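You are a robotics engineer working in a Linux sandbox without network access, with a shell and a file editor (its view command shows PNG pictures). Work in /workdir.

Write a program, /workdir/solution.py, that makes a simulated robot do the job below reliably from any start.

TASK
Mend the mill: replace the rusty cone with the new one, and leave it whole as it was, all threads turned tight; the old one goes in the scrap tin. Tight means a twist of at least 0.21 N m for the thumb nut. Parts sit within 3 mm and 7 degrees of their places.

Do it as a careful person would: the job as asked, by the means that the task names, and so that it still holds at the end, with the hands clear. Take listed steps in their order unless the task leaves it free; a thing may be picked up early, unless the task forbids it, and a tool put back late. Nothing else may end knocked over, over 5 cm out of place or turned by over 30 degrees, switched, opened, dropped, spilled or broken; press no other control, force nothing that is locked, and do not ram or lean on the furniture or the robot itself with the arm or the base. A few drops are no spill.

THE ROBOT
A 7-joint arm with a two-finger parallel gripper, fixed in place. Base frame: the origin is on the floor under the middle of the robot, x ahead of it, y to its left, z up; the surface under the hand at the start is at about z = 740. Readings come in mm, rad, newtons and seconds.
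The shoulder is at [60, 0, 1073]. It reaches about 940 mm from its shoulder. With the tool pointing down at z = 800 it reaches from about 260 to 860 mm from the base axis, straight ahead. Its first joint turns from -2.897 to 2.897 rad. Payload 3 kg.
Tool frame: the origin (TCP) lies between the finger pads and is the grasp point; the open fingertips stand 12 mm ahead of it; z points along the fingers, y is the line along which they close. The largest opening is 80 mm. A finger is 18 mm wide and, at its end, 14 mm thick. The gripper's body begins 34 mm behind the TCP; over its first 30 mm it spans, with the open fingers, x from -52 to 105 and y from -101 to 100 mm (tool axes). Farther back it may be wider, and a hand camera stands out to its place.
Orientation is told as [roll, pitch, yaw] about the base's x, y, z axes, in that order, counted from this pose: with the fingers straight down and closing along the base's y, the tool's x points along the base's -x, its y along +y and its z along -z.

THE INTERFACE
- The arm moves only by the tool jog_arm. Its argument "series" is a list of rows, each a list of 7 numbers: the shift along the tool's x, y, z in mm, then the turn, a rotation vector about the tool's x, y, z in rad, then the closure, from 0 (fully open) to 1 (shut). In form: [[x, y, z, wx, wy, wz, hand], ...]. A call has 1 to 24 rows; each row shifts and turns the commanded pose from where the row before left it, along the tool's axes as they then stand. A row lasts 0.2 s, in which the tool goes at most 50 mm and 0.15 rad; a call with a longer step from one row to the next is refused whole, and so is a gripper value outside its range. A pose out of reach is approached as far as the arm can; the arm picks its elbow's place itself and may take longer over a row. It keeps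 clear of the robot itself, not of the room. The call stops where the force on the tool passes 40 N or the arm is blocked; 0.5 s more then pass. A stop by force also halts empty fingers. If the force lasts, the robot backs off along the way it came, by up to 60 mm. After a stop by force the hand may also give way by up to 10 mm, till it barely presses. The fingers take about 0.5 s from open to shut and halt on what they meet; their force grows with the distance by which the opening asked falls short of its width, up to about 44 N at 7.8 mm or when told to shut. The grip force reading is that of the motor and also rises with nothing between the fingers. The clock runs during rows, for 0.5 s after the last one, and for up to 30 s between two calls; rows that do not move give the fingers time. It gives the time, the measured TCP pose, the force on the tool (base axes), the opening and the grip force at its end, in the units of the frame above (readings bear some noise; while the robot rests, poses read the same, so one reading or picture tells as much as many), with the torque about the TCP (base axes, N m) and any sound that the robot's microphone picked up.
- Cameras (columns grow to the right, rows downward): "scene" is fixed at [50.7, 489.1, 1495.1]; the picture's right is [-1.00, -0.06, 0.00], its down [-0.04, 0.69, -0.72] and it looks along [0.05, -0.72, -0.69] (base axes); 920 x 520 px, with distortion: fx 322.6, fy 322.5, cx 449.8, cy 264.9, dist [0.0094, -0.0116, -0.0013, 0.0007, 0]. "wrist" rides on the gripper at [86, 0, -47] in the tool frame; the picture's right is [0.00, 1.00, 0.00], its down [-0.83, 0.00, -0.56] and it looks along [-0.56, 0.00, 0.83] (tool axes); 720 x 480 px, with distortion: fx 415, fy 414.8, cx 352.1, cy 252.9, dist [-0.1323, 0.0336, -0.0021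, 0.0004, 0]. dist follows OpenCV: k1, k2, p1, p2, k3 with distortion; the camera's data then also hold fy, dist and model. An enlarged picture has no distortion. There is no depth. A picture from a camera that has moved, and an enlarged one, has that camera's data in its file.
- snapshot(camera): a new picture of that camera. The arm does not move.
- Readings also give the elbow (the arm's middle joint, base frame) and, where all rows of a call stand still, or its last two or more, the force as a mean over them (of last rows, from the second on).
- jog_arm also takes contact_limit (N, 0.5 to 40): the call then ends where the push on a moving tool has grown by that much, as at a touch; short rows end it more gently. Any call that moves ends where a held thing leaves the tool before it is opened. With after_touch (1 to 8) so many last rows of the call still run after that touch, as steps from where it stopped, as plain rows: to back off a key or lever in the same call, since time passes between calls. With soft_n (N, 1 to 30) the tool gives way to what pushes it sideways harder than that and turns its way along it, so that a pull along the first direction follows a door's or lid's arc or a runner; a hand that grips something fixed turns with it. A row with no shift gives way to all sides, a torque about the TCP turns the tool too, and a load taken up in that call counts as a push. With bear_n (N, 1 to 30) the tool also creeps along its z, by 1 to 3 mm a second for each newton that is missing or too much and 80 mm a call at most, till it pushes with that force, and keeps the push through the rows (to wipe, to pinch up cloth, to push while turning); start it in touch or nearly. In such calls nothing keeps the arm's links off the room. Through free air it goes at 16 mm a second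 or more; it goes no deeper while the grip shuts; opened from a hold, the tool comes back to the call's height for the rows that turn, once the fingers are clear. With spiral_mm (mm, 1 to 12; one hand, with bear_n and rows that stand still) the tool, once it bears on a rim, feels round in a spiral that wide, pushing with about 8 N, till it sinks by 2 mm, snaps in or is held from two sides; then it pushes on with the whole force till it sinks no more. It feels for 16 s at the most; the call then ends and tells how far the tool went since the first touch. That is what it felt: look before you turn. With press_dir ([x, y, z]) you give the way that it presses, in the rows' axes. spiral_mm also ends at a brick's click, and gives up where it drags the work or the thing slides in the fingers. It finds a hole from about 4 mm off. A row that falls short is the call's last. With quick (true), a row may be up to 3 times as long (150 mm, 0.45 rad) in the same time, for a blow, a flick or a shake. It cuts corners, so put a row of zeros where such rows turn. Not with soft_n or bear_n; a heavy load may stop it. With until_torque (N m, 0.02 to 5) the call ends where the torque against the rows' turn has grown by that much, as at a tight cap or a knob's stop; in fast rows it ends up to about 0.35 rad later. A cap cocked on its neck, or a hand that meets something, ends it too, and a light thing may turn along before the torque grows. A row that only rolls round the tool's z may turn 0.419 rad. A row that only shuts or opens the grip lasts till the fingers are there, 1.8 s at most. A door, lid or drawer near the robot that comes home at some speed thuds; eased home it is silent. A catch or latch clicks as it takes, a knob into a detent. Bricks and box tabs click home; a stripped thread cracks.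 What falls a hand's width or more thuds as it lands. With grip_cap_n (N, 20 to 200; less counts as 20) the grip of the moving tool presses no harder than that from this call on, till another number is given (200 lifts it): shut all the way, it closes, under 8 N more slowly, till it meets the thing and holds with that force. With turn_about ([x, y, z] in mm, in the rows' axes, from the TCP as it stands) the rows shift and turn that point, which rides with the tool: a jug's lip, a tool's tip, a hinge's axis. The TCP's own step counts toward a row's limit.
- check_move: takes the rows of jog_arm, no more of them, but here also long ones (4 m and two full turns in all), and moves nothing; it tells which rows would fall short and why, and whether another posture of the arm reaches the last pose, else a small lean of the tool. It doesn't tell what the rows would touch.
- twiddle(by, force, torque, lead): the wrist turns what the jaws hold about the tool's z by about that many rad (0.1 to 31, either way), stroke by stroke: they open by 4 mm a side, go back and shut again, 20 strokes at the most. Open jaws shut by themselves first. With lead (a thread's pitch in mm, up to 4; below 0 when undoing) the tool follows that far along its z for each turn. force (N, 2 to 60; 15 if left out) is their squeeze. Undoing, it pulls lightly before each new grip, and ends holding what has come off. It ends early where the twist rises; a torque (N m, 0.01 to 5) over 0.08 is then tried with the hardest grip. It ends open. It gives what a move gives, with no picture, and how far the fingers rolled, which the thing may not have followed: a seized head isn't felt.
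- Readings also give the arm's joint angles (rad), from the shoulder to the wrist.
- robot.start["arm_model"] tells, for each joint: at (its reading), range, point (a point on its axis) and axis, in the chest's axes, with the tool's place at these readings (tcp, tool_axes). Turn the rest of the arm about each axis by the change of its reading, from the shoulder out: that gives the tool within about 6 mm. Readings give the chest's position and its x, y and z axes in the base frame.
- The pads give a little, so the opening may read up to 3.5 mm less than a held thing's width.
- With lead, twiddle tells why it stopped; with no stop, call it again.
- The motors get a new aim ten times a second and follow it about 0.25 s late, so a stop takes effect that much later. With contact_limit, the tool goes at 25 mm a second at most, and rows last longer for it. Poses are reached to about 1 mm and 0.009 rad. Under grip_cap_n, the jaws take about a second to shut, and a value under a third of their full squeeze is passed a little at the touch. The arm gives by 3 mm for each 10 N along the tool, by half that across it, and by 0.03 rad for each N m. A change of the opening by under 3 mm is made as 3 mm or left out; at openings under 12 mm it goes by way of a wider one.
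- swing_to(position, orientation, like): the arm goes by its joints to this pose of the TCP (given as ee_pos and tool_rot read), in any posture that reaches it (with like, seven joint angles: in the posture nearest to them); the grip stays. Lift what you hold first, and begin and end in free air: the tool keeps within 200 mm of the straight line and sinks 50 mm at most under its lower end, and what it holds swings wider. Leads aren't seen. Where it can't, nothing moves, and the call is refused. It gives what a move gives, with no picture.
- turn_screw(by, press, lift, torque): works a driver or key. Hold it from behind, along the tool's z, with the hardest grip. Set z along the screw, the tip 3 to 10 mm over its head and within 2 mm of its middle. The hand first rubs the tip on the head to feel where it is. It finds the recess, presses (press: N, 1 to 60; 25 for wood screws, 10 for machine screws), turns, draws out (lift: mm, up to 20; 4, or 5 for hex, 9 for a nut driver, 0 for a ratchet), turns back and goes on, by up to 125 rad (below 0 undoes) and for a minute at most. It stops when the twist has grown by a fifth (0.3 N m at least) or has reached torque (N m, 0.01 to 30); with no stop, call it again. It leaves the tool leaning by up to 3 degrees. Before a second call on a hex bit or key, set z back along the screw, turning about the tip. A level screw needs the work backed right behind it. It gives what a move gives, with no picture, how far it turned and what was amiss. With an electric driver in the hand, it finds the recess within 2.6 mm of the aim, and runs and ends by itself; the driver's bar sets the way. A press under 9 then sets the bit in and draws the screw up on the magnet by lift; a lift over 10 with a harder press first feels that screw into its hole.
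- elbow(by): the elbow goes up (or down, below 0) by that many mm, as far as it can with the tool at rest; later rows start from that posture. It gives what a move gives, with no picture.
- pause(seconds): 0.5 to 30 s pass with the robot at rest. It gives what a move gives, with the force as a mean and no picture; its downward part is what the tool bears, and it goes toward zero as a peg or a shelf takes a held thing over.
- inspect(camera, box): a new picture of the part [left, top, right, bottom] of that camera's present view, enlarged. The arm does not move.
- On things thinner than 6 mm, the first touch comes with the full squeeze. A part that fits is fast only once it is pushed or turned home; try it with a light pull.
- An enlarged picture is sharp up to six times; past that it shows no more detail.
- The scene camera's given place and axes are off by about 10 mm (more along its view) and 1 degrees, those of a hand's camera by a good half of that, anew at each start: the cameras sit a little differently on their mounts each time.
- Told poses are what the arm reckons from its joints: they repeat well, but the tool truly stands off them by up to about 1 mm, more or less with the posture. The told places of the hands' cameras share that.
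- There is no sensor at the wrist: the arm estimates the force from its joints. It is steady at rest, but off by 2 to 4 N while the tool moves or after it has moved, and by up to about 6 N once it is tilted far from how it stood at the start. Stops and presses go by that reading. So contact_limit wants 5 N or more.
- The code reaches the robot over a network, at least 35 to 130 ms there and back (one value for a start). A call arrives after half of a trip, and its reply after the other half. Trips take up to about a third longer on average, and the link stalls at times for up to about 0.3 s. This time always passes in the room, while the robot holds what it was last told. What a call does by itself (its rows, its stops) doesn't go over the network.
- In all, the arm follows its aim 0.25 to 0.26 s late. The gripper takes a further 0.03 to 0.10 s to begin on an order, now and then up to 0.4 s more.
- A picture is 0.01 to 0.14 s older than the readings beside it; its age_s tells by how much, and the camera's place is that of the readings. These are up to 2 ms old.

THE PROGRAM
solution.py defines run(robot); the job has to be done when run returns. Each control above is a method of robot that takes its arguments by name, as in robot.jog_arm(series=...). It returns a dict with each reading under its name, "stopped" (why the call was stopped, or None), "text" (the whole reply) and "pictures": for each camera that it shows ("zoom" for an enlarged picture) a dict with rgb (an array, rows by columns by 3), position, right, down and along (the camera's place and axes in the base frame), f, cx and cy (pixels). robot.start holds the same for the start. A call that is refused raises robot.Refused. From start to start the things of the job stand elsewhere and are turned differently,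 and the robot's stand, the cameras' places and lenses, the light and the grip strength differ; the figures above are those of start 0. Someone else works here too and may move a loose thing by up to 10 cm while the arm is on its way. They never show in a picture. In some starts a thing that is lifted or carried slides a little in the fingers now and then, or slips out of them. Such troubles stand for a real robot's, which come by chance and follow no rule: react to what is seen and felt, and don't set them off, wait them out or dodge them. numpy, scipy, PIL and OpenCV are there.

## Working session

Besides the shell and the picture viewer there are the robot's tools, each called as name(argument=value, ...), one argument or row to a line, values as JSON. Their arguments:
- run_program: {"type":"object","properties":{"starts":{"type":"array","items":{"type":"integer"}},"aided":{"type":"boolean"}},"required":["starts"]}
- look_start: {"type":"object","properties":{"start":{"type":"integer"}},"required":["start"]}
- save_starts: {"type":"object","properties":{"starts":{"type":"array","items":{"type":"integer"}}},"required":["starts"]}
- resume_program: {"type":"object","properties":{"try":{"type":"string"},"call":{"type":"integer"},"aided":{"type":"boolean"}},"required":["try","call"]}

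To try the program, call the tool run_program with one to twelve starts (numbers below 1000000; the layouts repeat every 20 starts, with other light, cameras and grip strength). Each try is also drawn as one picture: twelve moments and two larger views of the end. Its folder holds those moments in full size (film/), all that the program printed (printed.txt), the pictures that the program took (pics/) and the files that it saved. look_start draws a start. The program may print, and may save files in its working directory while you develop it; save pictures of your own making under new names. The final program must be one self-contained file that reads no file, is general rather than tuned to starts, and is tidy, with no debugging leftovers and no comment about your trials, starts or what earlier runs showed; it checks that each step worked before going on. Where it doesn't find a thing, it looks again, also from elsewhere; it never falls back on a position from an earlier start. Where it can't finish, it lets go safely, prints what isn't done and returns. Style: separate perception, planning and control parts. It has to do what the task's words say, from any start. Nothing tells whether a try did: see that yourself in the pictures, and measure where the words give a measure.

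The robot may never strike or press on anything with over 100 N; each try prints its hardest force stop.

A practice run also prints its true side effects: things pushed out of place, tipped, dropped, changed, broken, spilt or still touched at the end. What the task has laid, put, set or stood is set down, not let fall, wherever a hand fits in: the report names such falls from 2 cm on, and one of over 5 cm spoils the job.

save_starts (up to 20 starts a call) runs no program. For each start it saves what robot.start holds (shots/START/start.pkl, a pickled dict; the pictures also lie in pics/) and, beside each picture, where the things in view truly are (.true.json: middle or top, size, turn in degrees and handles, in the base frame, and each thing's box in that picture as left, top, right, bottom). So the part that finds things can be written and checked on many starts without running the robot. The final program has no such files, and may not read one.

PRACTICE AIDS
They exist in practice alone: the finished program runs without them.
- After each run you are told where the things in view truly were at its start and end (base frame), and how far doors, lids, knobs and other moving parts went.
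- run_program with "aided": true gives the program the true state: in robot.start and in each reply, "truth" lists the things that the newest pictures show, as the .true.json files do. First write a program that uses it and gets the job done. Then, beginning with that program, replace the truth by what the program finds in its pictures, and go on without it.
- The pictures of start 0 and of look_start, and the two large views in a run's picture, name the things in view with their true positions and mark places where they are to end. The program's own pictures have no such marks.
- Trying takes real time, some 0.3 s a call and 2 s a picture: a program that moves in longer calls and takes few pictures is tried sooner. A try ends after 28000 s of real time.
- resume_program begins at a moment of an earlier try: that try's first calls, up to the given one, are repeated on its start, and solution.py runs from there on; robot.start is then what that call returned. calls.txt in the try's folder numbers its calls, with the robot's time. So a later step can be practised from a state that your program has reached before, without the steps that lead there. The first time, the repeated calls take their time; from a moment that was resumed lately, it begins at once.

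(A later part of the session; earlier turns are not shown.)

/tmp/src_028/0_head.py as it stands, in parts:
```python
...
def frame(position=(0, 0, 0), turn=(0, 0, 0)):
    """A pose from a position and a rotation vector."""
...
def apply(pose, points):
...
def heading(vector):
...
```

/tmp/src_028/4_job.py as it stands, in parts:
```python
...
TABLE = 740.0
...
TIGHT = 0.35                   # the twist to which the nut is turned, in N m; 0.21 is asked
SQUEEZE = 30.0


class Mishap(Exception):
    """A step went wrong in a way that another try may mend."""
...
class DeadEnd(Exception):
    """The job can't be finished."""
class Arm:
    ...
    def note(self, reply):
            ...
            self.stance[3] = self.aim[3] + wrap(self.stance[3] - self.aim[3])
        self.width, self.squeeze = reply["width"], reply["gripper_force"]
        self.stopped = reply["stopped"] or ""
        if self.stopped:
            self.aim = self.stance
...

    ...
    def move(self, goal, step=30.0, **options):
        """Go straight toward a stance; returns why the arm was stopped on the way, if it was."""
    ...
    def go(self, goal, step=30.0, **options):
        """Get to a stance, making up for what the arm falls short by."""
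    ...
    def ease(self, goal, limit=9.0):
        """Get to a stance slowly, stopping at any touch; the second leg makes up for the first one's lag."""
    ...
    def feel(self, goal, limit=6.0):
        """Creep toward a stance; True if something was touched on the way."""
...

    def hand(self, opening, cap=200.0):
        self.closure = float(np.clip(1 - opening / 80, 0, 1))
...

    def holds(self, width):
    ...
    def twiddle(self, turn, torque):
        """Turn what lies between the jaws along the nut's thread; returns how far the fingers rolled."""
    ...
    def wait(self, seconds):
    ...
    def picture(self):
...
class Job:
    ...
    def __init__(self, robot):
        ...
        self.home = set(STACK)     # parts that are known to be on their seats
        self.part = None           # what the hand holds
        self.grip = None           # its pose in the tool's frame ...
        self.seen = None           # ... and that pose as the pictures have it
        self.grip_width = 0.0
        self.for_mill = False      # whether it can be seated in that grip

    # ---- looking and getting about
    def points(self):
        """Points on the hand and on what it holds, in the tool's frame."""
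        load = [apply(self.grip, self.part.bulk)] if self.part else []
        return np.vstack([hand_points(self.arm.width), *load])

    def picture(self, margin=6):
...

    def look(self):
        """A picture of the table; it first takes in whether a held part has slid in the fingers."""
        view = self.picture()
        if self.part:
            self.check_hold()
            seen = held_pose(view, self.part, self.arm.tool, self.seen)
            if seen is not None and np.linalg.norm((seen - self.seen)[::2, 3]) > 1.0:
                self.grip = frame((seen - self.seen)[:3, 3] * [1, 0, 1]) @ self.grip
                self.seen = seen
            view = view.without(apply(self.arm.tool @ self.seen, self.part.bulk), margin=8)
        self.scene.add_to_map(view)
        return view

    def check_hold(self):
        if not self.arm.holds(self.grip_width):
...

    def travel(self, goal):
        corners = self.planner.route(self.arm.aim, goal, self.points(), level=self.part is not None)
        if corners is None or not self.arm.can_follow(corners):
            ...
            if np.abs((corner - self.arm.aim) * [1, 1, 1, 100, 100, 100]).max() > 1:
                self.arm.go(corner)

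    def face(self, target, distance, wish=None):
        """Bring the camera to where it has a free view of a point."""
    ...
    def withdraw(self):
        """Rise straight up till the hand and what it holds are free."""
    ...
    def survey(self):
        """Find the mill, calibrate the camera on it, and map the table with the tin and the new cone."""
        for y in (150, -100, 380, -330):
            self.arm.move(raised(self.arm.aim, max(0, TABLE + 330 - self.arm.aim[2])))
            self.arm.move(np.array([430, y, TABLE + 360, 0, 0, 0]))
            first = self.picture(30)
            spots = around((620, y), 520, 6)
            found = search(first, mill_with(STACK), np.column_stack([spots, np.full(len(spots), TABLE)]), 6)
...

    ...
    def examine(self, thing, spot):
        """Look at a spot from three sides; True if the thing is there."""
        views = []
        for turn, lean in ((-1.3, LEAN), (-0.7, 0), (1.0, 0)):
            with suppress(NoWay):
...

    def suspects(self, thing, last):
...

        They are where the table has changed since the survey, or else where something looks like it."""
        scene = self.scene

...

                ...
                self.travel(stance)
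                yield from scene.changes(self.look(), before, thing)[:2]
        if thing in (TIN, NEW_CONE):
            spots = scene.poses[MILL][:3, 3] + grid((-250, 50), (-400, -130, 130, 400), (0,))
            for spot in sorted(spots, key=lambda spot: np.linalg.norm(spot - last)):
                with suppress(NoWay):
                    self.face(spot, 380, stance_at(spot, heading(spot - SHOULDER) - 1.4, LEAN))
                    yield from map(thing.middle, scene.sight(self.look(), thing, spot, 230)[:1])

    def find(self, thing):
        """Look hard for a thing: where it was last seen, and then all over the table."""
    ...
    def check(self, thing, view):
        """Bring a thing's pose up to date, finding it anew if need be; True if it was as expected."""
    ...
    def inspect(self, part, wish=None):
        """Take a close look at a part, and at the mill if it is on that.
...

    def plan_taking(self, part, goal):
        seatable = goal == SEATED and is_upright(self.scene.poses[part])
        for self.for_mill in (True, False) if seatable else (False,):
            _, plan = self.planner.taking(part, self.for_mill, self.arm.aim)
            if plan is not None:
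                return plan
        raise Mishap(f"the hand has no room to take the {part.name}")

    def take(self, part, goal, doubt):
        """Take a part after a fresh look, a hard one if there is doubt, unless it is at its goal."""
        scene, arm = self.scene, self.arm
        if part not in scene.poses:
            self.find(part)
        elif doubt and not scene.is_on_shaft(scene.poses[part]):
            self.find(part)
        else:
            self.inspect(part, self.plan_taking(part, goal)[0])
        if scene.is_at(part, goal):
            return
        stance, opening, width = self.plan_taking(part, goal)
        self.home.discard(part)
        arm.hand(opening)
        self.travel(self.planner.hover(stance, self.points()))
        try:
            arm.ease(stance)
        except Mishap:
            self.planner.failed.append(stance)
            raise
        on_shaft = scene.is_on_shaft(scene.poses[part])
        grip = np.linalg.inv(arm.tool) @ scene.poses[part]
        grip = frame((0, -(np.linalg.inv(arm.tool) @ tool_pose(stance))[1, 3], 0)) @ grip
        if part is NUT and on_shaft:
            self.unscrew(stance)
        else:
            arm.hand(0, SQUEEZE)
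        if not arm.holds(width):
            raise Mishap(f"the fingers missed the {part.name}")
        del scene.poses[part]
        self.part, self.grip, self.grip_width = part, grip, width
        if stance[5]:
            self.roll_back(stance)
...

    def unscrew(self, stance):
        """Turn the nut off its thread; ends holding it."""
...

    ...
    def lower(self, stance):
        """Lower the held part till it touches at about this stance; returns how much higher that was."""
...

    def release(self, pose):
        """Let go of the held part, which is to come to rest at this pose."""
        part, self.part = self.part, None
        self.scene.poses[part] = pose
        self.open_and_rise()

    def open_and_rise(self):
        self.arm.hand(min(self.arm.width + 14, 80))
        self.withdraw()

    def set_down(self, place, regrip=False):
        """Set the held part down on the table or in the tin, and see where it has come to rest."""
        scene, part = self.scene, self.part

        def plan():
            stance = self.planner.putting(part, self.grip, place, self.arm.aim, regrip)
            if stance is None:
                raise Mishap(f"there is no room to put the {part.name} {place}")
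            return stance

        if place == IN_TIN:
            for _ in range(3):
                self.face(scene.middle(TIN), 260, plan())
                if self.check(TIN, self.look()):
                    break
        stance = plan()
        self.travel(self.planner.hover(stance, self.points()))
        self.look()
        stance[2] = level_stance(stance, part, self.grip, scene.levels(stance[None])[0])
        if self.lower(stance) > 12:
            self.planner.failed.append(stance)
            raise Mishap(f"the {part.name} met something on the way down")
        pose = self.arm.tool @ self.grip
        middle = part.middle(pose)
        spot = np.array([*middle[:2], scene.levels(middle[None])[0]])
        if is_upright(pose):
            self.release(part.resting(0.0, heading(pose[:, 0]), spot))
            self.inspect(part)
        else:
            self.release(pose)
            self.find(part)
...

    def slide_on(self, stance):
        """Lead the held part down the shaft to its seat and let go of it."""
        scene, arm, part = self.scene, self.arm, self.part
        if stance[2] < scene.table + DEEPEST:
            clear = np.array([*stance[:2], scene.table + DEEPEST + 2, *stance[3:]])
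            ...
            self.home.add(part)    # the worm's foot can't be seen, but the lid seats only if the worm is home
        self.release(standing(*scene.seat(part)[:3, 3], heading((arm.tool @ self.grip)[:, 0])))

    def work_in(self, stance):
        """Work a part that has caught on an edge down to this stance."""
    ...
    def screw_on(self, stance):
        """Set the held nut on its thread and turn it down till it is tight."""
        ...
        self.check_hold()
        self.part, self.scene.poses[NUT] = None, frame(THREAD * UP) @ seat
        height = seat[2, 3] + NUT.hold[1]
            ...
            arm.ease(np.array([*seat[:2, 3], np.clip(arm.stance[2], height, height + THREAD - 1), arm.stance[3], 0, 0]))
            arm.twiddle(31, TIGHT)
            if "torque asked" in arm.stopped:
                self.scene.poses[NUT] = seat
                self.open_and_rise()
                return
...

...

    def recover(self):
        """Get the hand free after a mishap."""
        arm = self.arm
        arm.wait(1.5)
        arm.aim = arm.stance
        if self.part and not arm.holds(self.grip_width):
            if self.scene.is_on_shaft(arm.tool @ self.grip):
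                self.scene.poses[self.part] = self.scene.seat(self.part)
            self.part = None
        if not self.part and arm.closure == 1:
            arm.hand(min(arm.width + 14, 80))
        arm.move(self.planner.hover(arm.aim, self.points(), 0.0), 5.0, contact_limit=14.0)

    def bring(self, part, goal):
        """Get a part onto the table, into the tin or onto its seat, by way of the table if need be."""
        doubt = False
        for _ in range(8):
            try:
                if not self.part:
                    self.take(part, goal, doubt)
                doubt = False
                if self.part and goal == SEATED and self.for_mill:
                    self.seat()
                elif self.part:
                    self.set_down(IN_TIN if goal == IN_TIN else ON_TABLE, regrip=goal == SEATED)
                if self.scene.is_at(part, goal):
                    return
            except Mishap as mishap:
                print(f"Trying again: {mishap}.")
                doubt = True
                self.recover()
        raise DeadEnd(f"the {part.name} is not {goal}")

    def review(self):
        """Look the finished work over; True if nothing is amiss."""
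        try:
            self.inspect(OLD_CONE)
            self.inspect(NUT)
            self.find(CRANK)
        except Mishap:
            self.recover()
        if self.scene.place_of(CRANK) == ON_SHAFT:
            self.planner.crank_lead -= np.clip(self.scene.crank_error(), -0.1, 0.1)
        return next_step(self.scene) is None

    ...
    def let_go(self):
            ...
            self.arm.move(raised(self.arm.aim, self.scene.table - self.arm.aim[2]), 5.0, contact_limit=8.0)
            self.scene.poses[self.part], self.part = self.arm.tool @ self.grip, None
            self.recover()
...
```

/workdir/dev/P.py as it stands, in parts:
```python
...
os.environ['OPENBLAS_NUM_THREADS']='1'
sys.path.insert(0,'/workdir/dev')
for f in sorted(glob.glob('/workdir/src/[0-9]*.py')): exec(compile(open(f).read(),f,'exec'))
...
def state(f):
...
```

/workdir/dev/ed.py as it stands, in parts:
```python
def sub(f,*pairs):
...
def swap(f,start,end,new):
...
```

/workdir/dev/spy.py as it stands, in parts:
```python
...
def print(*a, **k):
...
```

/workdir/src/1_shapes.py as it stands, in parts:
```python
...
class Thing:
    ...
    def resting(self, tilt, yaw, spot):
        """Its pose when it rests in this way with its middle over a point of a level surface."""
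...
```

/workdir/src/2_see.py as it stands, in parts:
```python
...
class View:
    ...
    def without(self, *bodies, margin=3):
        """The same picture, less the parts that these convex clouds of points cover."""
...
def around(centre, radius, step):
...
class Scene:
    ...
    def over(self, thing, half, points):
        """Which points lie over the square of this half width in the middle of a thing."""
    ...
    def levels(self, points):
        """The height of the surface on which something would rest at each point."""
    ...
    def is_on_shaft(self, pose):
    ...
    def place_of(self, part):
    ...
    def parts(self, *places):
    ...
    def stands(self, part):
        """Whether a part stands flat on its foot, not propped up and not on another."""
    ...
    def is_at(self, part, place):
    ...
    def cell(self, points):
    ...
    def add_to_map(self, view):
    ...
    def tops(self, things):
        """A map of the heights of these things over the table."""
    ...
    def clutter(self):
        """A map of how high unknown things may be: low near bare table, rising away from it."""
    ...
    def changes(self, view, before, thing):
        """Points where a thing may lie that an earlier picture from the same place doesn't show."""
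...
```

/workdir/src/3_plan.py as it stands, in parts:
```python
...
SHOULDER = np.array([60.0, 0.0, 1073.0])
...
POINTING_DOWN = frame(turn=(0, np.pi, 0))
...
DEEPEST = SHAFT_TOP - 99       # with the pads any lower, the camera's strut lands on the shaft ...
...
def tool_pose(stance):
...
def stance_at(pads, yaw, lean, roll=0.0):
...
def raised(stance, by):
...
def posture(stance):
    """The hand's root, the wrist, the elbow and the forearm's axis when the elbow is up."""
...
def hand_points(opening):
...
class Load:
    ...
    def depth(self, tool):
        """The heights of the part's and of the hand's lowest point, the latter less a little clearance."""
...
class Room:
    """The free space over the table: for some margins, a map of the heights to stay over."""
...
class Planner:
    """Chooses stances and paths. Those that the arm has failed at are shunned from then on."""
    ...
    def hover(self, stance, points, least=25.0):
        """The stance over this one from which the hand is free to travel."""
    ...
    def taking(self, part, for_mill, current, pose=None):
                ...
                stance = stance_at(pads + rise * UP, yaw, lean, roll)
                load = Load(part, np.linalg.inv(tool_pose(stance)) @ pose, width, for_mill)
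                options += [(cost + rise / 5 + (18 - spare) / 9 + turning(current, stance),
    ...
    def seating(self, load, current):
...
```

```bash
cd /workdir; cat > /tmp/e4.py <<'E'
import sys; sys.path.insert(0,'/workdir/dev')
from ed import *
F='4_job.py'
sub(F,
('SQUEEZE = 30.0\n','SQUEEZE = 30.0\nLOOKOUT = np.array([430, 150, TABLE + 360, 0, 0, 0])\n'),
('''        self.width, self.squeeze = reply["width"], reply["gripper_force"]
''','''        self.width, self.squeeze = reply["width"], reply["gripper_force"]
        self.joints, self.elbow = reply["joint angles"], reply["elbow"]
'''),
('''    def hand(self, opening, cap=200.0):''','''    def lift_elbow(self):
        """Keep the elbow over the arm, where it is clear of the furniture."""
        sag = posture(self.stance)[2][2] - self.elbow[2]
        if sag > 25:
            self.note(self.robot.elbow(by=float(sag)))

    def unwind(self):
        """Take up the plain posture, with the upper arm not rolled, at the same pose of the tool."""
        plain = [heading(self.stance - [*SHOULDER, 0, 0, 0]), -0.5, 0.0, self.joints[3], 0.0, *self.joints[5:]]
        turn = Rotation.from_matrix((self.tool @ POINTING_DOWN)[:3, :3]).as_euler("xyz")
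        self.note(self.robot.swing_to(position=self.tool[:3, 3].tolist(), orientation=turn.tolist(), like=plain))
        self.aim = self.stance

    def hand(self, opening, cap=200.0):'''),
('''        self.part = None           # what the hand holds
        self.grip = None           # its pose in the tool's frame ...
        self.seen = None           # ... and that pose as the pictures have it
        self.grip_width = 0.0
        self.for_mill = False      # whether it can be seated in that grip
''','''        self.load = None           # what the hand holds
'''),
('''        load = [apply(self.grip, self.part.bulk)] if self.part else []
        return np.vstack([hand_points(self.arm.width), *load])
''','''        hand = hand_points(self.arm.width)
        return np.vstack([hand, self.load.body]) if self.load else hand
'''),
('level=self.part is not None)','level=self.load is not None)'),
('''                self.arm.go(corner)
''','''                self.arm.go(corner)
                self.arm.lift_elbow()
'''),
('''        for y in (150, -100, 380, -330):
            self.arm.move(raised(self.arm.aim, max(0, TABLE + 330 - self.arm.aim[2])))
            self.arm.move(np.array([430, y, TABLE + 360, 0, 0, 0]))
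''','''        for aside in (0, -250, 230, -480):
            self.arm.move(raised(self.arm.aim, max(0, TABLE + 330 - self.arm.aim[2])))
            self.arm.move(LOOKOUT + [0, aside, 0, 0, 0, 0])
'''),
('spots = around((620, y), 520, 6)','spots = around(self.arm.aim[:2] + [190, 0], 520, 6)'),
('"""Look at a spot from three sides; True','"""Look at a spot from several sides; True'),
('((-1.3, LEAN), (-0.7, 0), (1.0, 0)):','((-1.3, LEAN), (-0.7, 0), (1.0, 0), (2.6, 0)):'),
('''        They are where the table has changed since the survey, or else where something looks like it."""''',
 '''        They are where the table has changed since the survey, where another part could hide such a
        change, or else where something looks like the thing."""'''),
('''                yield from scene.changes(self.look(), before, thing)[:2]
''','''                yield from scene.changes(self.look(), before, thing)[:2]
        if isinstance(thing, Part):
            others = [scene.middle(other) for other in scene.parts(ON_TABLE, ON_BOX, IN_TIN)]
            under = np.array([*last[:2], scene.levels(last[None])[0] + 10])
            spots = [under, *others, thing.middle(scene.seat(thing)) * UP + scene.poses[MILL][:3, 3] * [1, 1, 0]]
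            yield from sorted(spots, key=lambda spot: np.linalg.norm(spot - under))[:6]
'''),
)
swap(F,'    def look(self):','    def travel(','''    def look(self):
        """A picture of the table, which is also added to the map."""
        view = self.picture()
        if self.load:
            self.check_hold()
            view = view.without(apply(self.arm.tool, self.load.body), margin=14)
        self.scene.add_to_map(view)
        return view

    def check_hold(self):
        if not self.arm.holds(self.load.width):
            raise Mishap(f"the {self.load.part.name} has left the fingers")

''')
swap(F,'    def plan_taking(','    def unscrew(','''    def plan_taking(self, part, goal):
        """The (stance, opening, load) for taking a part, if possible so that it can go straight to its goal."""
        for for_mill in (True, False) if goal == SEATED and self.scene.stands(part) else (False,):
            _, plan = self.planner.taking(part, for_mill, self.arm.aim)
            if plan is not None:
                return plan
        return None

    def take(self, part, goal, doubt):
        """Take a part after a fresh look, a hard one if there is doubt, unless it is at its goal."""
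        scene = self.scene
        if part not in scene.poses or (doubt and not scene.is_on_shaft(scene.poses[part])):
            self.find(part)
        else:
            plan = self.plan_taking(part, goal)
            self.inspect(part, plan and plan[0])
        if scene.is_at(part, goal):
            return
        plan = self.plan_taking(part, goal)
        if plan is None:
            self.make_room(part)
        else:
            self.grasp(*plan)

    def grasp(self, stance, opening, load):
        """Close on a part and lift it clear."""
        scene, arm, part = self.scene, self.arm, load.part
        self.home.discard(part)
        arm.hand(opening)
        self.travel(self.planner.hover(stance, self.points()))
        try:
            arm.ease(stance)
            off = np.linalg.inv(arm.tool) @ tool_pose(stance)
            load.grip = frame((0, -off[1, 3], 0)) @ off @ load.grip
            if part is NUT and scene.is_on_shaft(scene.poses[part]):
                self.unscrew(stance)
            else:
                arm.hand(0, SQUEEZE)
            if not arm.holds(load.width):
                raise Mishap(f"the fingers missed the {part.name}")
        except Mishap:
            self.planner.failed.append(stance)
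            raise
        del scene.poses[part]
        self.load = load
        if stance[5]:
            self.roll_back(stance)
        self.withdraw()

    def roll_back(self, stance):
        """Lift a part that was taken with a rolled hand till the hand has room to stand straight."""
        clear = np.array([*stance[:2], self.scene.table + DEEPEST + 2, *stance[3:]])
        self.arm.go(clear, 3.0, contact_limit=14.0)
        straight = clear * [1, 1, 1, 1, 1, 0]
        self.arm.go(straight, contact_limit=14.0)
        self.load.grip = np.linalg.inv(tool_pose(stance * [1, 1, 1, 1, 1, 0])) @ tool_pose(stance) @ self.load.grip

    def make_room(self, part):
        raise DeadEnd(f"the hand has no room to take the {part.name}")

''')
swap(F,'    def release(self, pose):','    def slide_on(','''    def release(self, pose):
        """Let go of the held part, which is to come to rest at this pose."""
        self.scene.poses[self.load.part], self.load = pose, None
        self.open_and_rise()

    def open_and_rise(self):
        self.arm.hand(min(self.arm.width + 14, 80))
        self.withdraw()

    def set_down(self, place, regrip=False):
        """Set the held part down on the table or in the tin, and see where it has come to rest."""
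        scene, load, part = self.scene, self.load, self.load.part

        def plan():
            stance = self.planner.putting(load, place, self.arm.aim, regrip)
            if stance is None:
                raise Mishap(f"there is no room to put the {part.name} {place}")
            return stance

        if place == IN_TIN:
            for _ in range(3):
                self.face(scene.middle(TIN), 260, plan())
                if self.check(TIN, self.look()):
                    break
        stance = plan()
        self.travel(self.planner.hover(stance, self.points()))
        stance[2] += scene.levels(stance[None])[0] - min(load.depth(tool_pose(stance)))
        if self.lower(stance) > 12:
            self.planner.failed.append(stance)
            raise Mishap(f"the {part.name} met something on the way down")
        pose = self.arm.tool @ load.grip
        middle = part.middle(pose)
        if load.for_mill:
            spot = np.array([*middle[:2], scene.levels(middle[None])[0]])
            self.release(part.resting(0.0, heading(pose[:, 0]), spot))
            self.inspect(part)
        else:
            self.release(pose)
            self.find(part)

    def plan_seating(self):
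        stance = self.planner.seating(self.load, self.arm.aim)
        if stance is None:
            self.load.for_mill = False
            raise Mishap(f"the {self.load.part.name} can't be seated in this grip")
        return stance

    def seat(self):
        """Put the held part on the shaft and see that it is home."""
        part = self.load.part
        stance = self.start_on_shaft()
        if part is NUT:
            self.screw_on(stance)
        else:
            self.slide_on(stance)
        self.inspect(part)

    def start_on_shaft(self):
        """Get the held part's bore over the shaft's tip; returns the stance in which it would be home."""
        arm, part = self.arm, self.load.part
        for _ in range(3):
            self.travel(raised(self.planner.hover(self.plan_seating(), self.points()), 10))
            if self.check(MILL, self.look()):
                break
        stance = self.plan_seating()
        meeting = raised(stance, SHAFT_TOP - part.seat - part.entry)
        self.travel(self.planner.hover(stance, self.points()))
        arm.ease(raised(meeting, 9))
        entered = raised(meeting, -4.5 if part is NUT else -7)
        if arm.feel(entered):
            self.work_in(entered)
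        return np.array([*arm.aim[:2], *stance[2:]])

''')
sub(F,
('scene, arm, part = self.scene, self.arm, self.part\n        if stance[2]','scene, arm, part = self.scene, self.arm, self.load.part\n        if stance[2]'),
('heading((arm.tool @ self.grip)[:, 0])))','heading((arm.tool @ self.load.grip)[:, 0])))'),
('''            self.for_mill = False
            raise Mishap(f"the {self.part.name} does not go down the shaft")''','''            self.load.for_mill = False
            raise Mishap(f"the {self.load.part.name} does not go down the shaft")'''),
('self.part, self.scene.poses[NUT] = None,','self.load, self.scene.poses[NUT] = None,'),
('''            arm.twiddle(31, TIGHT)
''','''            arm.twiddle(31, TIGHT)
            if arm.width < NUT.hold[2] - 5:
                raise Mishap("the thumb nut is not on the shaft")
'''),
)
swap(F,'    def recover(self):','    def review(','''    def recover(self):
        """Get the hand free after a mishap."""
        arm, load = self.arm, self.load
        arm.wait(1.5)
        arm.aim = arm.stance
        if load and not arm.holds(load.width):
            if self.scene.is_on_shaft(arm.tool @ load.grip):
                self.scene.poses[load.part] = self.scene.seat(load.part)
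            self.load = None
        if not self.load and arm.closure == 1:
            arm.hand(min(arm.width + 14, 80))
        arm.move(self.planner.hover(arm.aim, self.points(), 0.0), 5.0, contact_limit=14.0)

    def straighten(self):
        """Unwind the arm, high over the table's near side, if its upper arm has rolled round."""
        if abs(self.arm.joints[2]) > 1.6:
            self.travel(LOOKOUT)
            with suppress(self.arm.robot.Refused):
                self.arm.unwind()

    def bring(self, part, goal):
        """Get a part onto the table, into the tin or onto its seat, by way of the table if need be."""
        doubt = False
        for _ in range(14):
            try:
                if not self.load:
                    self.straighten()
                    self.take(part, goal, doubt)
                doubt = False
                if self.load and goal == SEATED and self.load.for_mill:
                    self.seat()
                elif self.load:
                    self.set_down(IN_TIN if goal == IN_TIN else ON_TABLE, regrip=goal == SEATED)
                if self.scene.is_at(part, goal):
                    return
            except Mishap as mishap:
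                print(f"Trying again: {mishap}.")
                doubt = True
                self.recover()
        raise DeadEnd(f"the {part.name} is not {goal}")

''')
sub(F,
('self.planner.crank_lead -= ','self.scene.crank_lead -= '),
('''            if self.part:
                self.set_down(ON_TABLE)''','''            if self.load:
                self.set_down(ON_TABLE)'''),
('''        if self.part:
            self.arm.move(raised(self.arm.aim, self.scene.table''','''        if self.load:
            self.arm.move(raised(self.arm.aim, self.scene.table'''),
('self.scene.poses[self.part], self.part = self.arm.tool @ self.grip, None','self.scene.poses[self.load.part], self.load = self.arm.tool @ self.load.grip, None'),
)
sub('3_plan.py',('@ pose, width, for_mill)','@ pose, width, seating_grip)'))
E
python3 /tmp/e4.py; grep -n "self\.part\b\|self\.grip\|for_mill" src/4_job.py
cat > dev/mc.py <<'E'
# Monte Carlo: how often is there no grip for a dropped part?
from P import *
from multiprocessing import Pool
import collections
def case(a):
    f,seed=a; rng=np.random.default_rng(seed); sc,_=state(f); pl=Planner(sc)
    parked=[p for p in sc.parts(ON_TABLE)]
    part=parked[rng.integers(len(parked))]; home=sc.middle(part); del sc.poses[part]; mill=sc.poses[MILL][:3,3]
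    room=Room(sc); h=np.maximum(sc.clutter(),sc.tops(sc.poses))
    for _ in range(200):
        u=np.clip(rng.uniform(-0.3,1.5),0,1); p=mill+(home-mill)*u+np.r_[rng.normal(0,35,2),0]; p[2]=sc.levels(p[None])[0]
        tilt=0.0 if rng.random()<0.5 else part.tilts[rng.integers(len(part.tilts))]
        pose=part.resting(tilt,rng.uniform(0,6.28),p); b=apply(pose,part.bulk)
        if np.all(h[sc.cell(b)]+sc.table<=b[:,2]+1) and (p[2]==sc.table or sc.over(MILL,BOX_HALF-6,p[None])[0] or sc.over(TIN,TIN_HALF,p[None])[0]): break
    else: return None
    sc.poses[part]=pose; cur=stance_at((560,200,1050),0.5,0); t0=time.process_time()
    c,o=pl.taking(part,False,cur); dt=time.process_time()-t0
    res='ok' if o else 'none'
    if not o:
        for q in sorted(sc.parts(ON_TABLE),key=lambda q:np.linalg.norm(sc.middle(q)-p))[1:4]:
            keep=sc.poses.pop(q); o2=pl.taking(part,False,cur)[1]; sc.poses[q]=keep
            if o2 and pl.taking(q,False,cur)[1]: res='neighbour'; break
        if hasattr(pl,'dragging'):
            d=pl.dragging(part,cur)
            if d is None: res+=' nodrag'
            else:
                sc.poses[part]=frame(d[1][:3]-d[0][:3])@pose; res+=' drag-ok' if pl.taking(part,False,cur)[1] else ' drag-no'
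    return res,part.name,round(np.degrees(tilt)),sc.place_of(part),(p-mill).round(),dt,f.split('/')[-2],seed
if __name__=='__main__':
    fs=[]
    for d in glob.glob('/workdir/runs/028_*'):
        s=sorted(glob.glob(d+'/state*.pkl'),key=lambda f:int(f.split('state')[-1][:-4])); fs+=s[2:12]
    fs.sort(); N=int(sys.argv[1]); rng=np.random.default_rng(0)
    with Pool(2) as P_: R=[r for r in P_.map(case,[(fs[rng.integers(len(fs))],i) for i in range(N)]) if r]
    print(collections.Counter(r[0] for r in R),'time',np.percentile([r[5] for r in R],[50,90,100]))
    for r in R:
        if r[0]!='ok': print(*r[:5],*r[6:])
E
cd dev; time python3 mc.py 200
```

```text
320:        for for_mill in (True, False) if goal == SEATED and self.scene.stands(part) else (False,):
321:            _, plan = self.planner.taking(part, for_mill, self.arm.aim)
441:        if load.for_mill:
452:            self.load.for_mill = False
505:            self.load.for_mill = False
558:                if self.load and goal == SEATED and self.load.for_mill:
Counter({'ok': 195, 'none': 4, 'neighbour': 1}) time [0.39 2.43 7.14]
neighbour crank 90 on the table [  19. -185.    0.] 028_start18 33
none new cone 0 on the box [44. 32. 48.] 028_start15 38
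none new cone 121 on the box [-47.  54.  48.] 028_start13 117
none crank -90 on the table [-126.  -37.    0.] 028_start16 153
none crank -90 on the table [-46. 186.   0.] 028_start14 198
real	2m4.285s
user	3m32.012s
sys	0m2.246s
```

```bash
cd /workdir; ls; ls dev src; wc -l src/*; cat src/0_head.py src/1_shapes.py
```

```text
__pycache__
dev
pics
runs
shots
solution.py
src
start0
tab.py
v
dev:
P.py
c1.py
c2.py
c3.py
dims.py
drop.py
e1.py
e2.py
e3.py
e4.py
ed.py
ev.sh
g1.py
g2.py
h.py
hn.py
hn2.py
hn3.py
k2.py
kin.py
lib0.py
lib1.py
m.py
mc.py
mk.sh
mounts.npy
mv.sh
p1.py
pv.py
res.py
resume.py
rt.py
rv.py
s1.py
s2.py
sc0.pkl
sc1.pkl
sc2.pkl
sc3.pkl
sc4.pkl
sc5.pkl
sc6.pkl
sc7.pkl
sc8.pkl
sc9.pkl
spy.py
sum.sh
t1.py
t2.py
viz.py
w1.py
x1.py

src:
0_head.py
1_shapes.py
2_see.py
3_plan.py
4_job.py
   56 src/0_head.py
  218 src/1_shapes.py
  571 src/2_see.py
  348 src/3_plan.py
  620 src/4_job.py
 1813 total
"""Mend the poppy mill: strip the shaft, swap the rusty cone for the new one, rebuild, tighten.

The file has four parts: the shapes of the things, perception (pictures to poses), planning
(grips, parking places and paths) and control (moves and the steps of the job).
Lengths are in mm, angles in rad, poses are 4 x 4 matrices in the robot's base frame.
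"""
from contextlib import suppress
from copy import copy
from dataclasses import dataclass, replace
from functools import cache

import cv2
import numpy as np
from scipy.spatial.transform import Rotation

UP = np.array([0.0, 0.0, 1.0])
QUARTER = np.pi / 2


def frame(position=(0, 0, 0), turn=(0, 0, 0)):
    """A pose from a position and a rotation vector."""
    pose = np.eye(4)
    pose[:3, :3] = cv2.Rodrigues(np.array(turn, float))[0]
    pose[:3, 3] = position
    return pose


def standing(x, y, z, yaw=0.0):
    return frame((x, y, z), (0, 0, yaw))


def apply(pose, points):
    return np.asarray(points, float) @ pose[:3, :3].T + pose[:3, 3]


def wrap(angle, period=2 * np.pi):
    return (angle + period / 2) % period - period / 2


def heading(vector):
    return float(np.arctan2(vector[1], vector[0]))


def flat(angle):
    """The level unit vector with this heading."""
    return np.array([np.cos(angle), np.sin(angle), 0.0])


def grid(*axes):
    return np.stack(np.meshgrid(*axes, indexing="ij"), -1).reshape(-1, len(axes))


def span(low, high, step):
    return np.linspace(low, high, int(np.ceil(abs(high - low) / step)) + 1)


# ======================================================================================
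# Shapes
# ======================================================================================

@dataclass(frozen=True)
class Lathe:
    """A solid turned about z. Wall and bore are (radius, z) corners from the foot up."""
    wall: tuple
    bore: tuple = ()
    at: tuple = (0, 0, 0)

    def inside(self, points, slack=0.7):
        x, y, z = np.moveaxis(points - self.at, -1, 0)
        radius = np.hypot(x, y)
        radii, heights = np.array(self.wall, float).T
        outer = np.minimum(np.interp(z - slack, heights, radii, 0, 0),
                           np.interp(z + slack, heights, radii, 0, 0))
        solid = radius < outer - slack
        if self.bore:
            radii, heights = np.array(self.bore, float).T
            solid &= radius > np.interp(z, heights, radii, -9, -9) + slack
        return solid

    def edges(self, eye, step):
        """Points and directions of the rims, and of the flanks as seen from the eye.

        The bore's mouth gets many points however small it is, as it tells which end is up."""
        eye = eye - self.at
        grazing = 0.25 * np.hypot(*eye[:2])
        mouths = [c for c in self.bore[:1] if eye[2] + grazing < c[1] <= self.wall[0][1]]
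        mouths += [c for c in self.bore[-1:] if eye[2] - grazing > c[1] >= self.wall[-1][1]]
        points, tangents = [], []
        for radius, z in (*self.wall, *mouths):
            angle = span(0, 2 * np.pi, min(step / radius, 0.1 if (radius, z) in mouths else 0.35))[1:]
            ring = np.stack([np.cos(angle), np.sin(angle), 0 * angle], 1)
            points.append(ring * radius + z * UP)
            tangents.append(np.cross(UP, ring))
        for (r0, z0), (r1, z1) in zip(self.wall, self.wall[1:]):
            if z1 - z0 < 3:
                continue
            slope = (r1 - r0) / (z1 - z0)
            cosine = (r0 + slope * (eye[2] - z0)) / max(np.hypot(*eye[:2]), 1e-6)
            if abs(cosine) < 0.98:
                z = span(z0 + 1, z1 - 1, step)[:, None]
                for side in (-1, 1):
                    out = flat(heading(eye) + side * np.arccos(cosine))
                    points.append(out * (r0 + slope * (z - z0)) + z * UP)
                    tangents.append(np.tile(out * slope + UP, (len(z), 1)))
        return np.vstack(points) + self.at, np.vstack(tangents)

    def surface(self, step):
        corners = np.array([(0, self.wall[0][1]), *self.wall, (0, self.wall[-1][1])], float)
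        points = []
        for a, b in zip(corners, corners[1:]):
            for radius, z in np.linspace(a, b, int(np.linalg.norm(b - a) / step) + 2):
                angle = span(0, 2 * np.pi, step / max(radius, 1))
                points.append(np.stack([radius * np.cos(angle), radius * np.sin(angle), z + 0 * angle], 1))
        return np.vstack(points) + self.at


@dataclass(frozen=True)
class Block:
    """A box between two corners; its edges are taken to end `corner` short of each other."""
    low: tuple
    high: tuple
    corner: float = 1.0
    at: tuple = (0, 0, 0)

    def inside(self, points, slack=0.7):
        points = points - self.at
        return np.all((points > np.add(self.low, slack)) & (points < np.subtract(self.high, slack)), -1)

    def edges(self, eye, step):
        """Points and directions of the level edges."""
        points = []
        for along in (0, 1):
            axes = list(zip(self.low, self.high))
            axes[along] = span(self.low[along] + self.corner, self.high[along] - self.corner, step)
            points.append(grid(*axes))
        tangents = [np.tile(np.eye(3)[along], (len(p), 1)) for along, p in enumerate(points)]
        return np.vstack(points) + self.at, np.vstack(tangents)

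    def surface(self, step):
        points = grid(*(span(a, b, step) for a, b in zip(self.low, self.high)))
        return points[~self.inside(points + self.at, 0.1)] + self.at


def outline(solids, eye, step):
    """The edge points of a body that the eye sees, with their directions, in the body's frame."""
    points, tangents = map(np.vstack, zip(*(solid.edges(eye, step) for solid in solids)))
    sight = eye - points
    sight /= np.linalg.norm(sight, axis=1, keepdims=True)
    rays = points[:, None] + sight[:, None] * (1.5 * 1.16 ** np.arange(34))[:, None]
    seen = ~np.any([solid.inside(rays).any(1) for solid in solids], 0)
    return points[seen], tangents[seen]


@cache
def skin(solids, step=4.0):
    """Points all over a body's surface."""
    return np.vstack([solid.surface(step) for solid in solids])


def tube(radius, low, high, bore=0.0):
    return Lathe(((radius, low), (radius, high)), ((bore, low), (bore, high)) if bore else ())


@dataclass(frozen=True, eq=False)
class Thing:
    """Something to be found. Its own frame has the origin in the middle of its foot, z up."""
    name: str
    solids: tuple              # the shape that shows in pictures
    tint: tuple                # ranges of hue (degrees), saturation and lightness against the table's
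    tilts: tuple = (0.0,)      # the ways it can rest, as turns about its x
    period: float = 0.0        # the turn about its z after which it looks the same; 0 if it is round
    envelope: tuple = ()       # the room it takes up, where that is more than the shape
    least: float = 0.4         # the share of its outline that a picture has to confirm
    cover: float = 0.05        # the share of the picture round it that has to have its tint
    lying: tuple = ()          # the shape that shows when it lies on its side, where that is another

    def shape(self, pose):
        return self.lying if self.lying and abs(pose[2, 2]) < 0.5 else self.solids

    @property
    def bulk(self):
        return skin(self.envelope or self.solids)

    def middle(self, pose):
        return apply(pose, (self.bulk.min(0) + self.bulk.max(0)) / 2)

    def resting(self, tilt, yaw, spot):
        """Its pose when it rests in this way with its middle over a point of a level surface."""
        pose = frame(turn=(0, 0, yaw)) @ frame(turn=(tilt, 0, 0))
        pose[:3, 3] = spot - np.array([*self.middle(pose)[:2], apply(pose, self.bulk)[:, 2].min()])
        return pose


@dataclass(frozen=True, eq=False)
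class Part(Thing):
    """A part that goes on the mill's shaft."""
    seat: float = 0.0          # height of its foot over the table when it is on the mill
    hold: tuple = ()           # x, height and width of the grip that takes it off and puts it on
    handles: tuple = ()        # the same for grips that only shift it or turn it over, the best first
    lean: float = 0.0          # lean of the hand at which the shaft passes behind the fingers
    entry: float = 0.0         # height of the bore that first meets the shaft


ANY = (-999, 999)
BRASS = ((-14, 30), (1.12, 9), ANY)
STEEL = (ANY, (0, 0.6), (0.25, 9))
BLACK = (ANY, (0, 0.7), (0, 0.65))
RED = ((-70, -18), (0.7, 9), ANY)
BROWN = ((-70, -7), (0.3, 9), (0, 0.85))
CREAM = ((-12, 30), (0.3, 1.4), (0.5, 9))
BEECH = ((-16, 4), (0.6, 1.5), (0.35, 9))

LEAN = np.radians(42)
ROLLING = (0.0, QUARTER, np.pi)
NUT = Part("thumb nut", (Lathe(((14.8, 0), (14.8, 17.2)), ((4.2, 0), (4.2, 13))),), BRASS, ROLLING,
           seat=170, hold=(0, 11.5, 30), handles=((0, 11, 30), (0, 7, 30)))
CRANK = Part("crank", (tube(11.9, 0, 12, 4.5), Block((10, -6, 1), (72, 6, 4.7)),
                       Lathe(((10, 4.7), (10, 32), (7.6, 34.4)), at=(64, 0, 0))),
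             BLACK, (0.0, QUARTER, -QUARTER), 2 * np.pi, least=0.35,
             seat=158, hold=(0, 11, 24), handles=((64, 22, 20), (0, 11, 24), (64, 31, 20)))
LID = Part("lid", (tube(25.8, 0, 6, 4.5), tube(29.6, 6, 10), tube(12, 10, 24.3, 4.5)), BEECH,
           (*ROLLING, np.pi - 0.68), seat=134, hold=(0, 21, 24), handles=((0, 8, 59), (0, 21, 24)))
HOPPER = Part("hopper", (Lathe(((23.3, 0), (23.3, 10), (29.7, 28), (29.7, 56)), ((19.8, 0), (26.4, 28), (26.4, 56))),),
              CREAM, ROLLING, seat=84, hold=(0, 49, 59), lean=LEAN,
              handles=((0, 42, 59), (0, 32, 59), (0, 3, 47), (0, 54, 59)))
WORM = Part("feed worm", (tube(10, 4, 48), tube(8, 48, 55, 4.5)), STEEL, (0.0, QUARTER),
            envelope=(tube(10, 0, 55),), least=0.28, lying=(tube(8.2, 0, 55, 4.5),),
            seat=77, hold=(0, 43, 20), lean=LEAN, handles=((0, 34, 20), (0, 21, 20), (0, 45, 20), (0, 10, 20)))
HOUSING = Part("housing", (Lathe(((31.5, 0), (31.5, 34.6)), ((28, 0), (28, 30))), tube(19, 36, 52.3, 15)),
               RED, ROLLING, seat=48, hold=(0, 53, 38), lean=LEAN, entry=33,
               handles=((0, 22, 63), (0, 47, 38), (0, 8, 63)))
RING = Part("grinding ring", (Lathe(((27, 0), (27, 26.1)), ((21.5, 0), (14.4, 26.1))),), STEEL, ROLLING,
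            seat=53, hold=(0, 32.5, 54), lean=LEAN, entry=13, handles=((0, 13, 54), (0, 26, 54), (0, 0, 54)))
NEW_CONE = Part("new cone", (Lathe(((19.9, 0), (19.9, 10), (11.3, 24.2)), ((4.5, 0), (4.5, 24.2))),),
                STEEL, (*ROLLING, QUARTER + 0.54), least=0.25,
                seat=53, hold=(0, 16, 40), lean=LEAN, handles=((0, 7, 40), (0, 14, 40)))
OLD_CONE = replace(NEW_CONE, name="rusty cone", tint=BROWN)
STACK = (OLD_CONE, RING, HOUSING, WORM, HOPPER, LID, CRANK, NUT)
MENDED = (NEW_CONE, *STACK[1:])

BOX_TOP, BOX_HALF, SHAFT_TOP = 48.0, 62.2, 183.0
SHAFT = (tube(28.1, 48, 52.3), Lathe(((4, 53), (4, 180.4), (2.9, SHAFT_TOP))))
MILL = Thing("mill", (Block((-70.2, -70.2, 4), (70.2, 70.2, 5.5), 6),
                      Block((-BOX_HALF, -BOX_HALF, 5.5), (BOX_HALF, BOX_HALF, 45.6), 6), *SHAFT),
             BROWN, period=QUARTER, least=0.35, cover=0.2,
             envelope=(Block((-71, -71, 0), (71, 71, 7)), Block((-63, -63, 0), (63, 63, BOX_TOP)), *SHAFT,
                       Block((-81, -16, 0), (81, 16, 30)), Block((-16, -81, 0), (16, 81, 30))))

TIN_FLOOR, TIN_HALF = 4.0, 47.0
TIN = Thing("scrap tin", (Block((-49.5, -49.5, 0.5), (49.5, 49.5, 21.5), 8),), STEEL, period=QUARTER,
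            least=0.5, cover=0.2,
            envelope=(Block((-50, -50, 0), (50, 50, TIN_FLOOR)),
                      Block((-50, -50, 0), (50, -TIN_HALF, 22)), Block((-50, TIN_HALF, 0), (50, 50, 22)),
                      Block((-50, -50, 0), (-TIN_HALF, 50, 22)), Block((TIN_HALF, -50, 0), (50, 50, 22))))

PAD_AHEAD = 3.0                # the middle of the pads lies this far along the tool's z
HAND = (Block((-31, -101, -100), (31, 101, -34)), Block((-57, -15, -88), (-31, 15, -48)),
        Block((31, -5, -95), (80, 5, -68)), Block((75, -14, -82), (109, 14, -48)),
        tube(48, -160, -100), tube(60, -260, -160))


def mill_with(parts):
    """The mill as it looks with these parts seated; the crank may point anywhere and is left out."""
    seated = [replace(solid, at=(0, 0, part.seat)) for part in parts if part.period == 0 for solid in part.solids]
    return replace(MILL, solids=MILL.solids + tuple(seated))


@cache
def finger(side, opening):
    """Points on one finger, in the tool's frame."""
    x, depth, z = grid(span(-9, 9, 5), span(0, 1, 0.25), span(-34, 12, 5)).T
    return np.stack([x, side * (opening / 2 + depth * np.interp(z, (-34, -6, 12), (27, 17, 14))), z], 1)
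```

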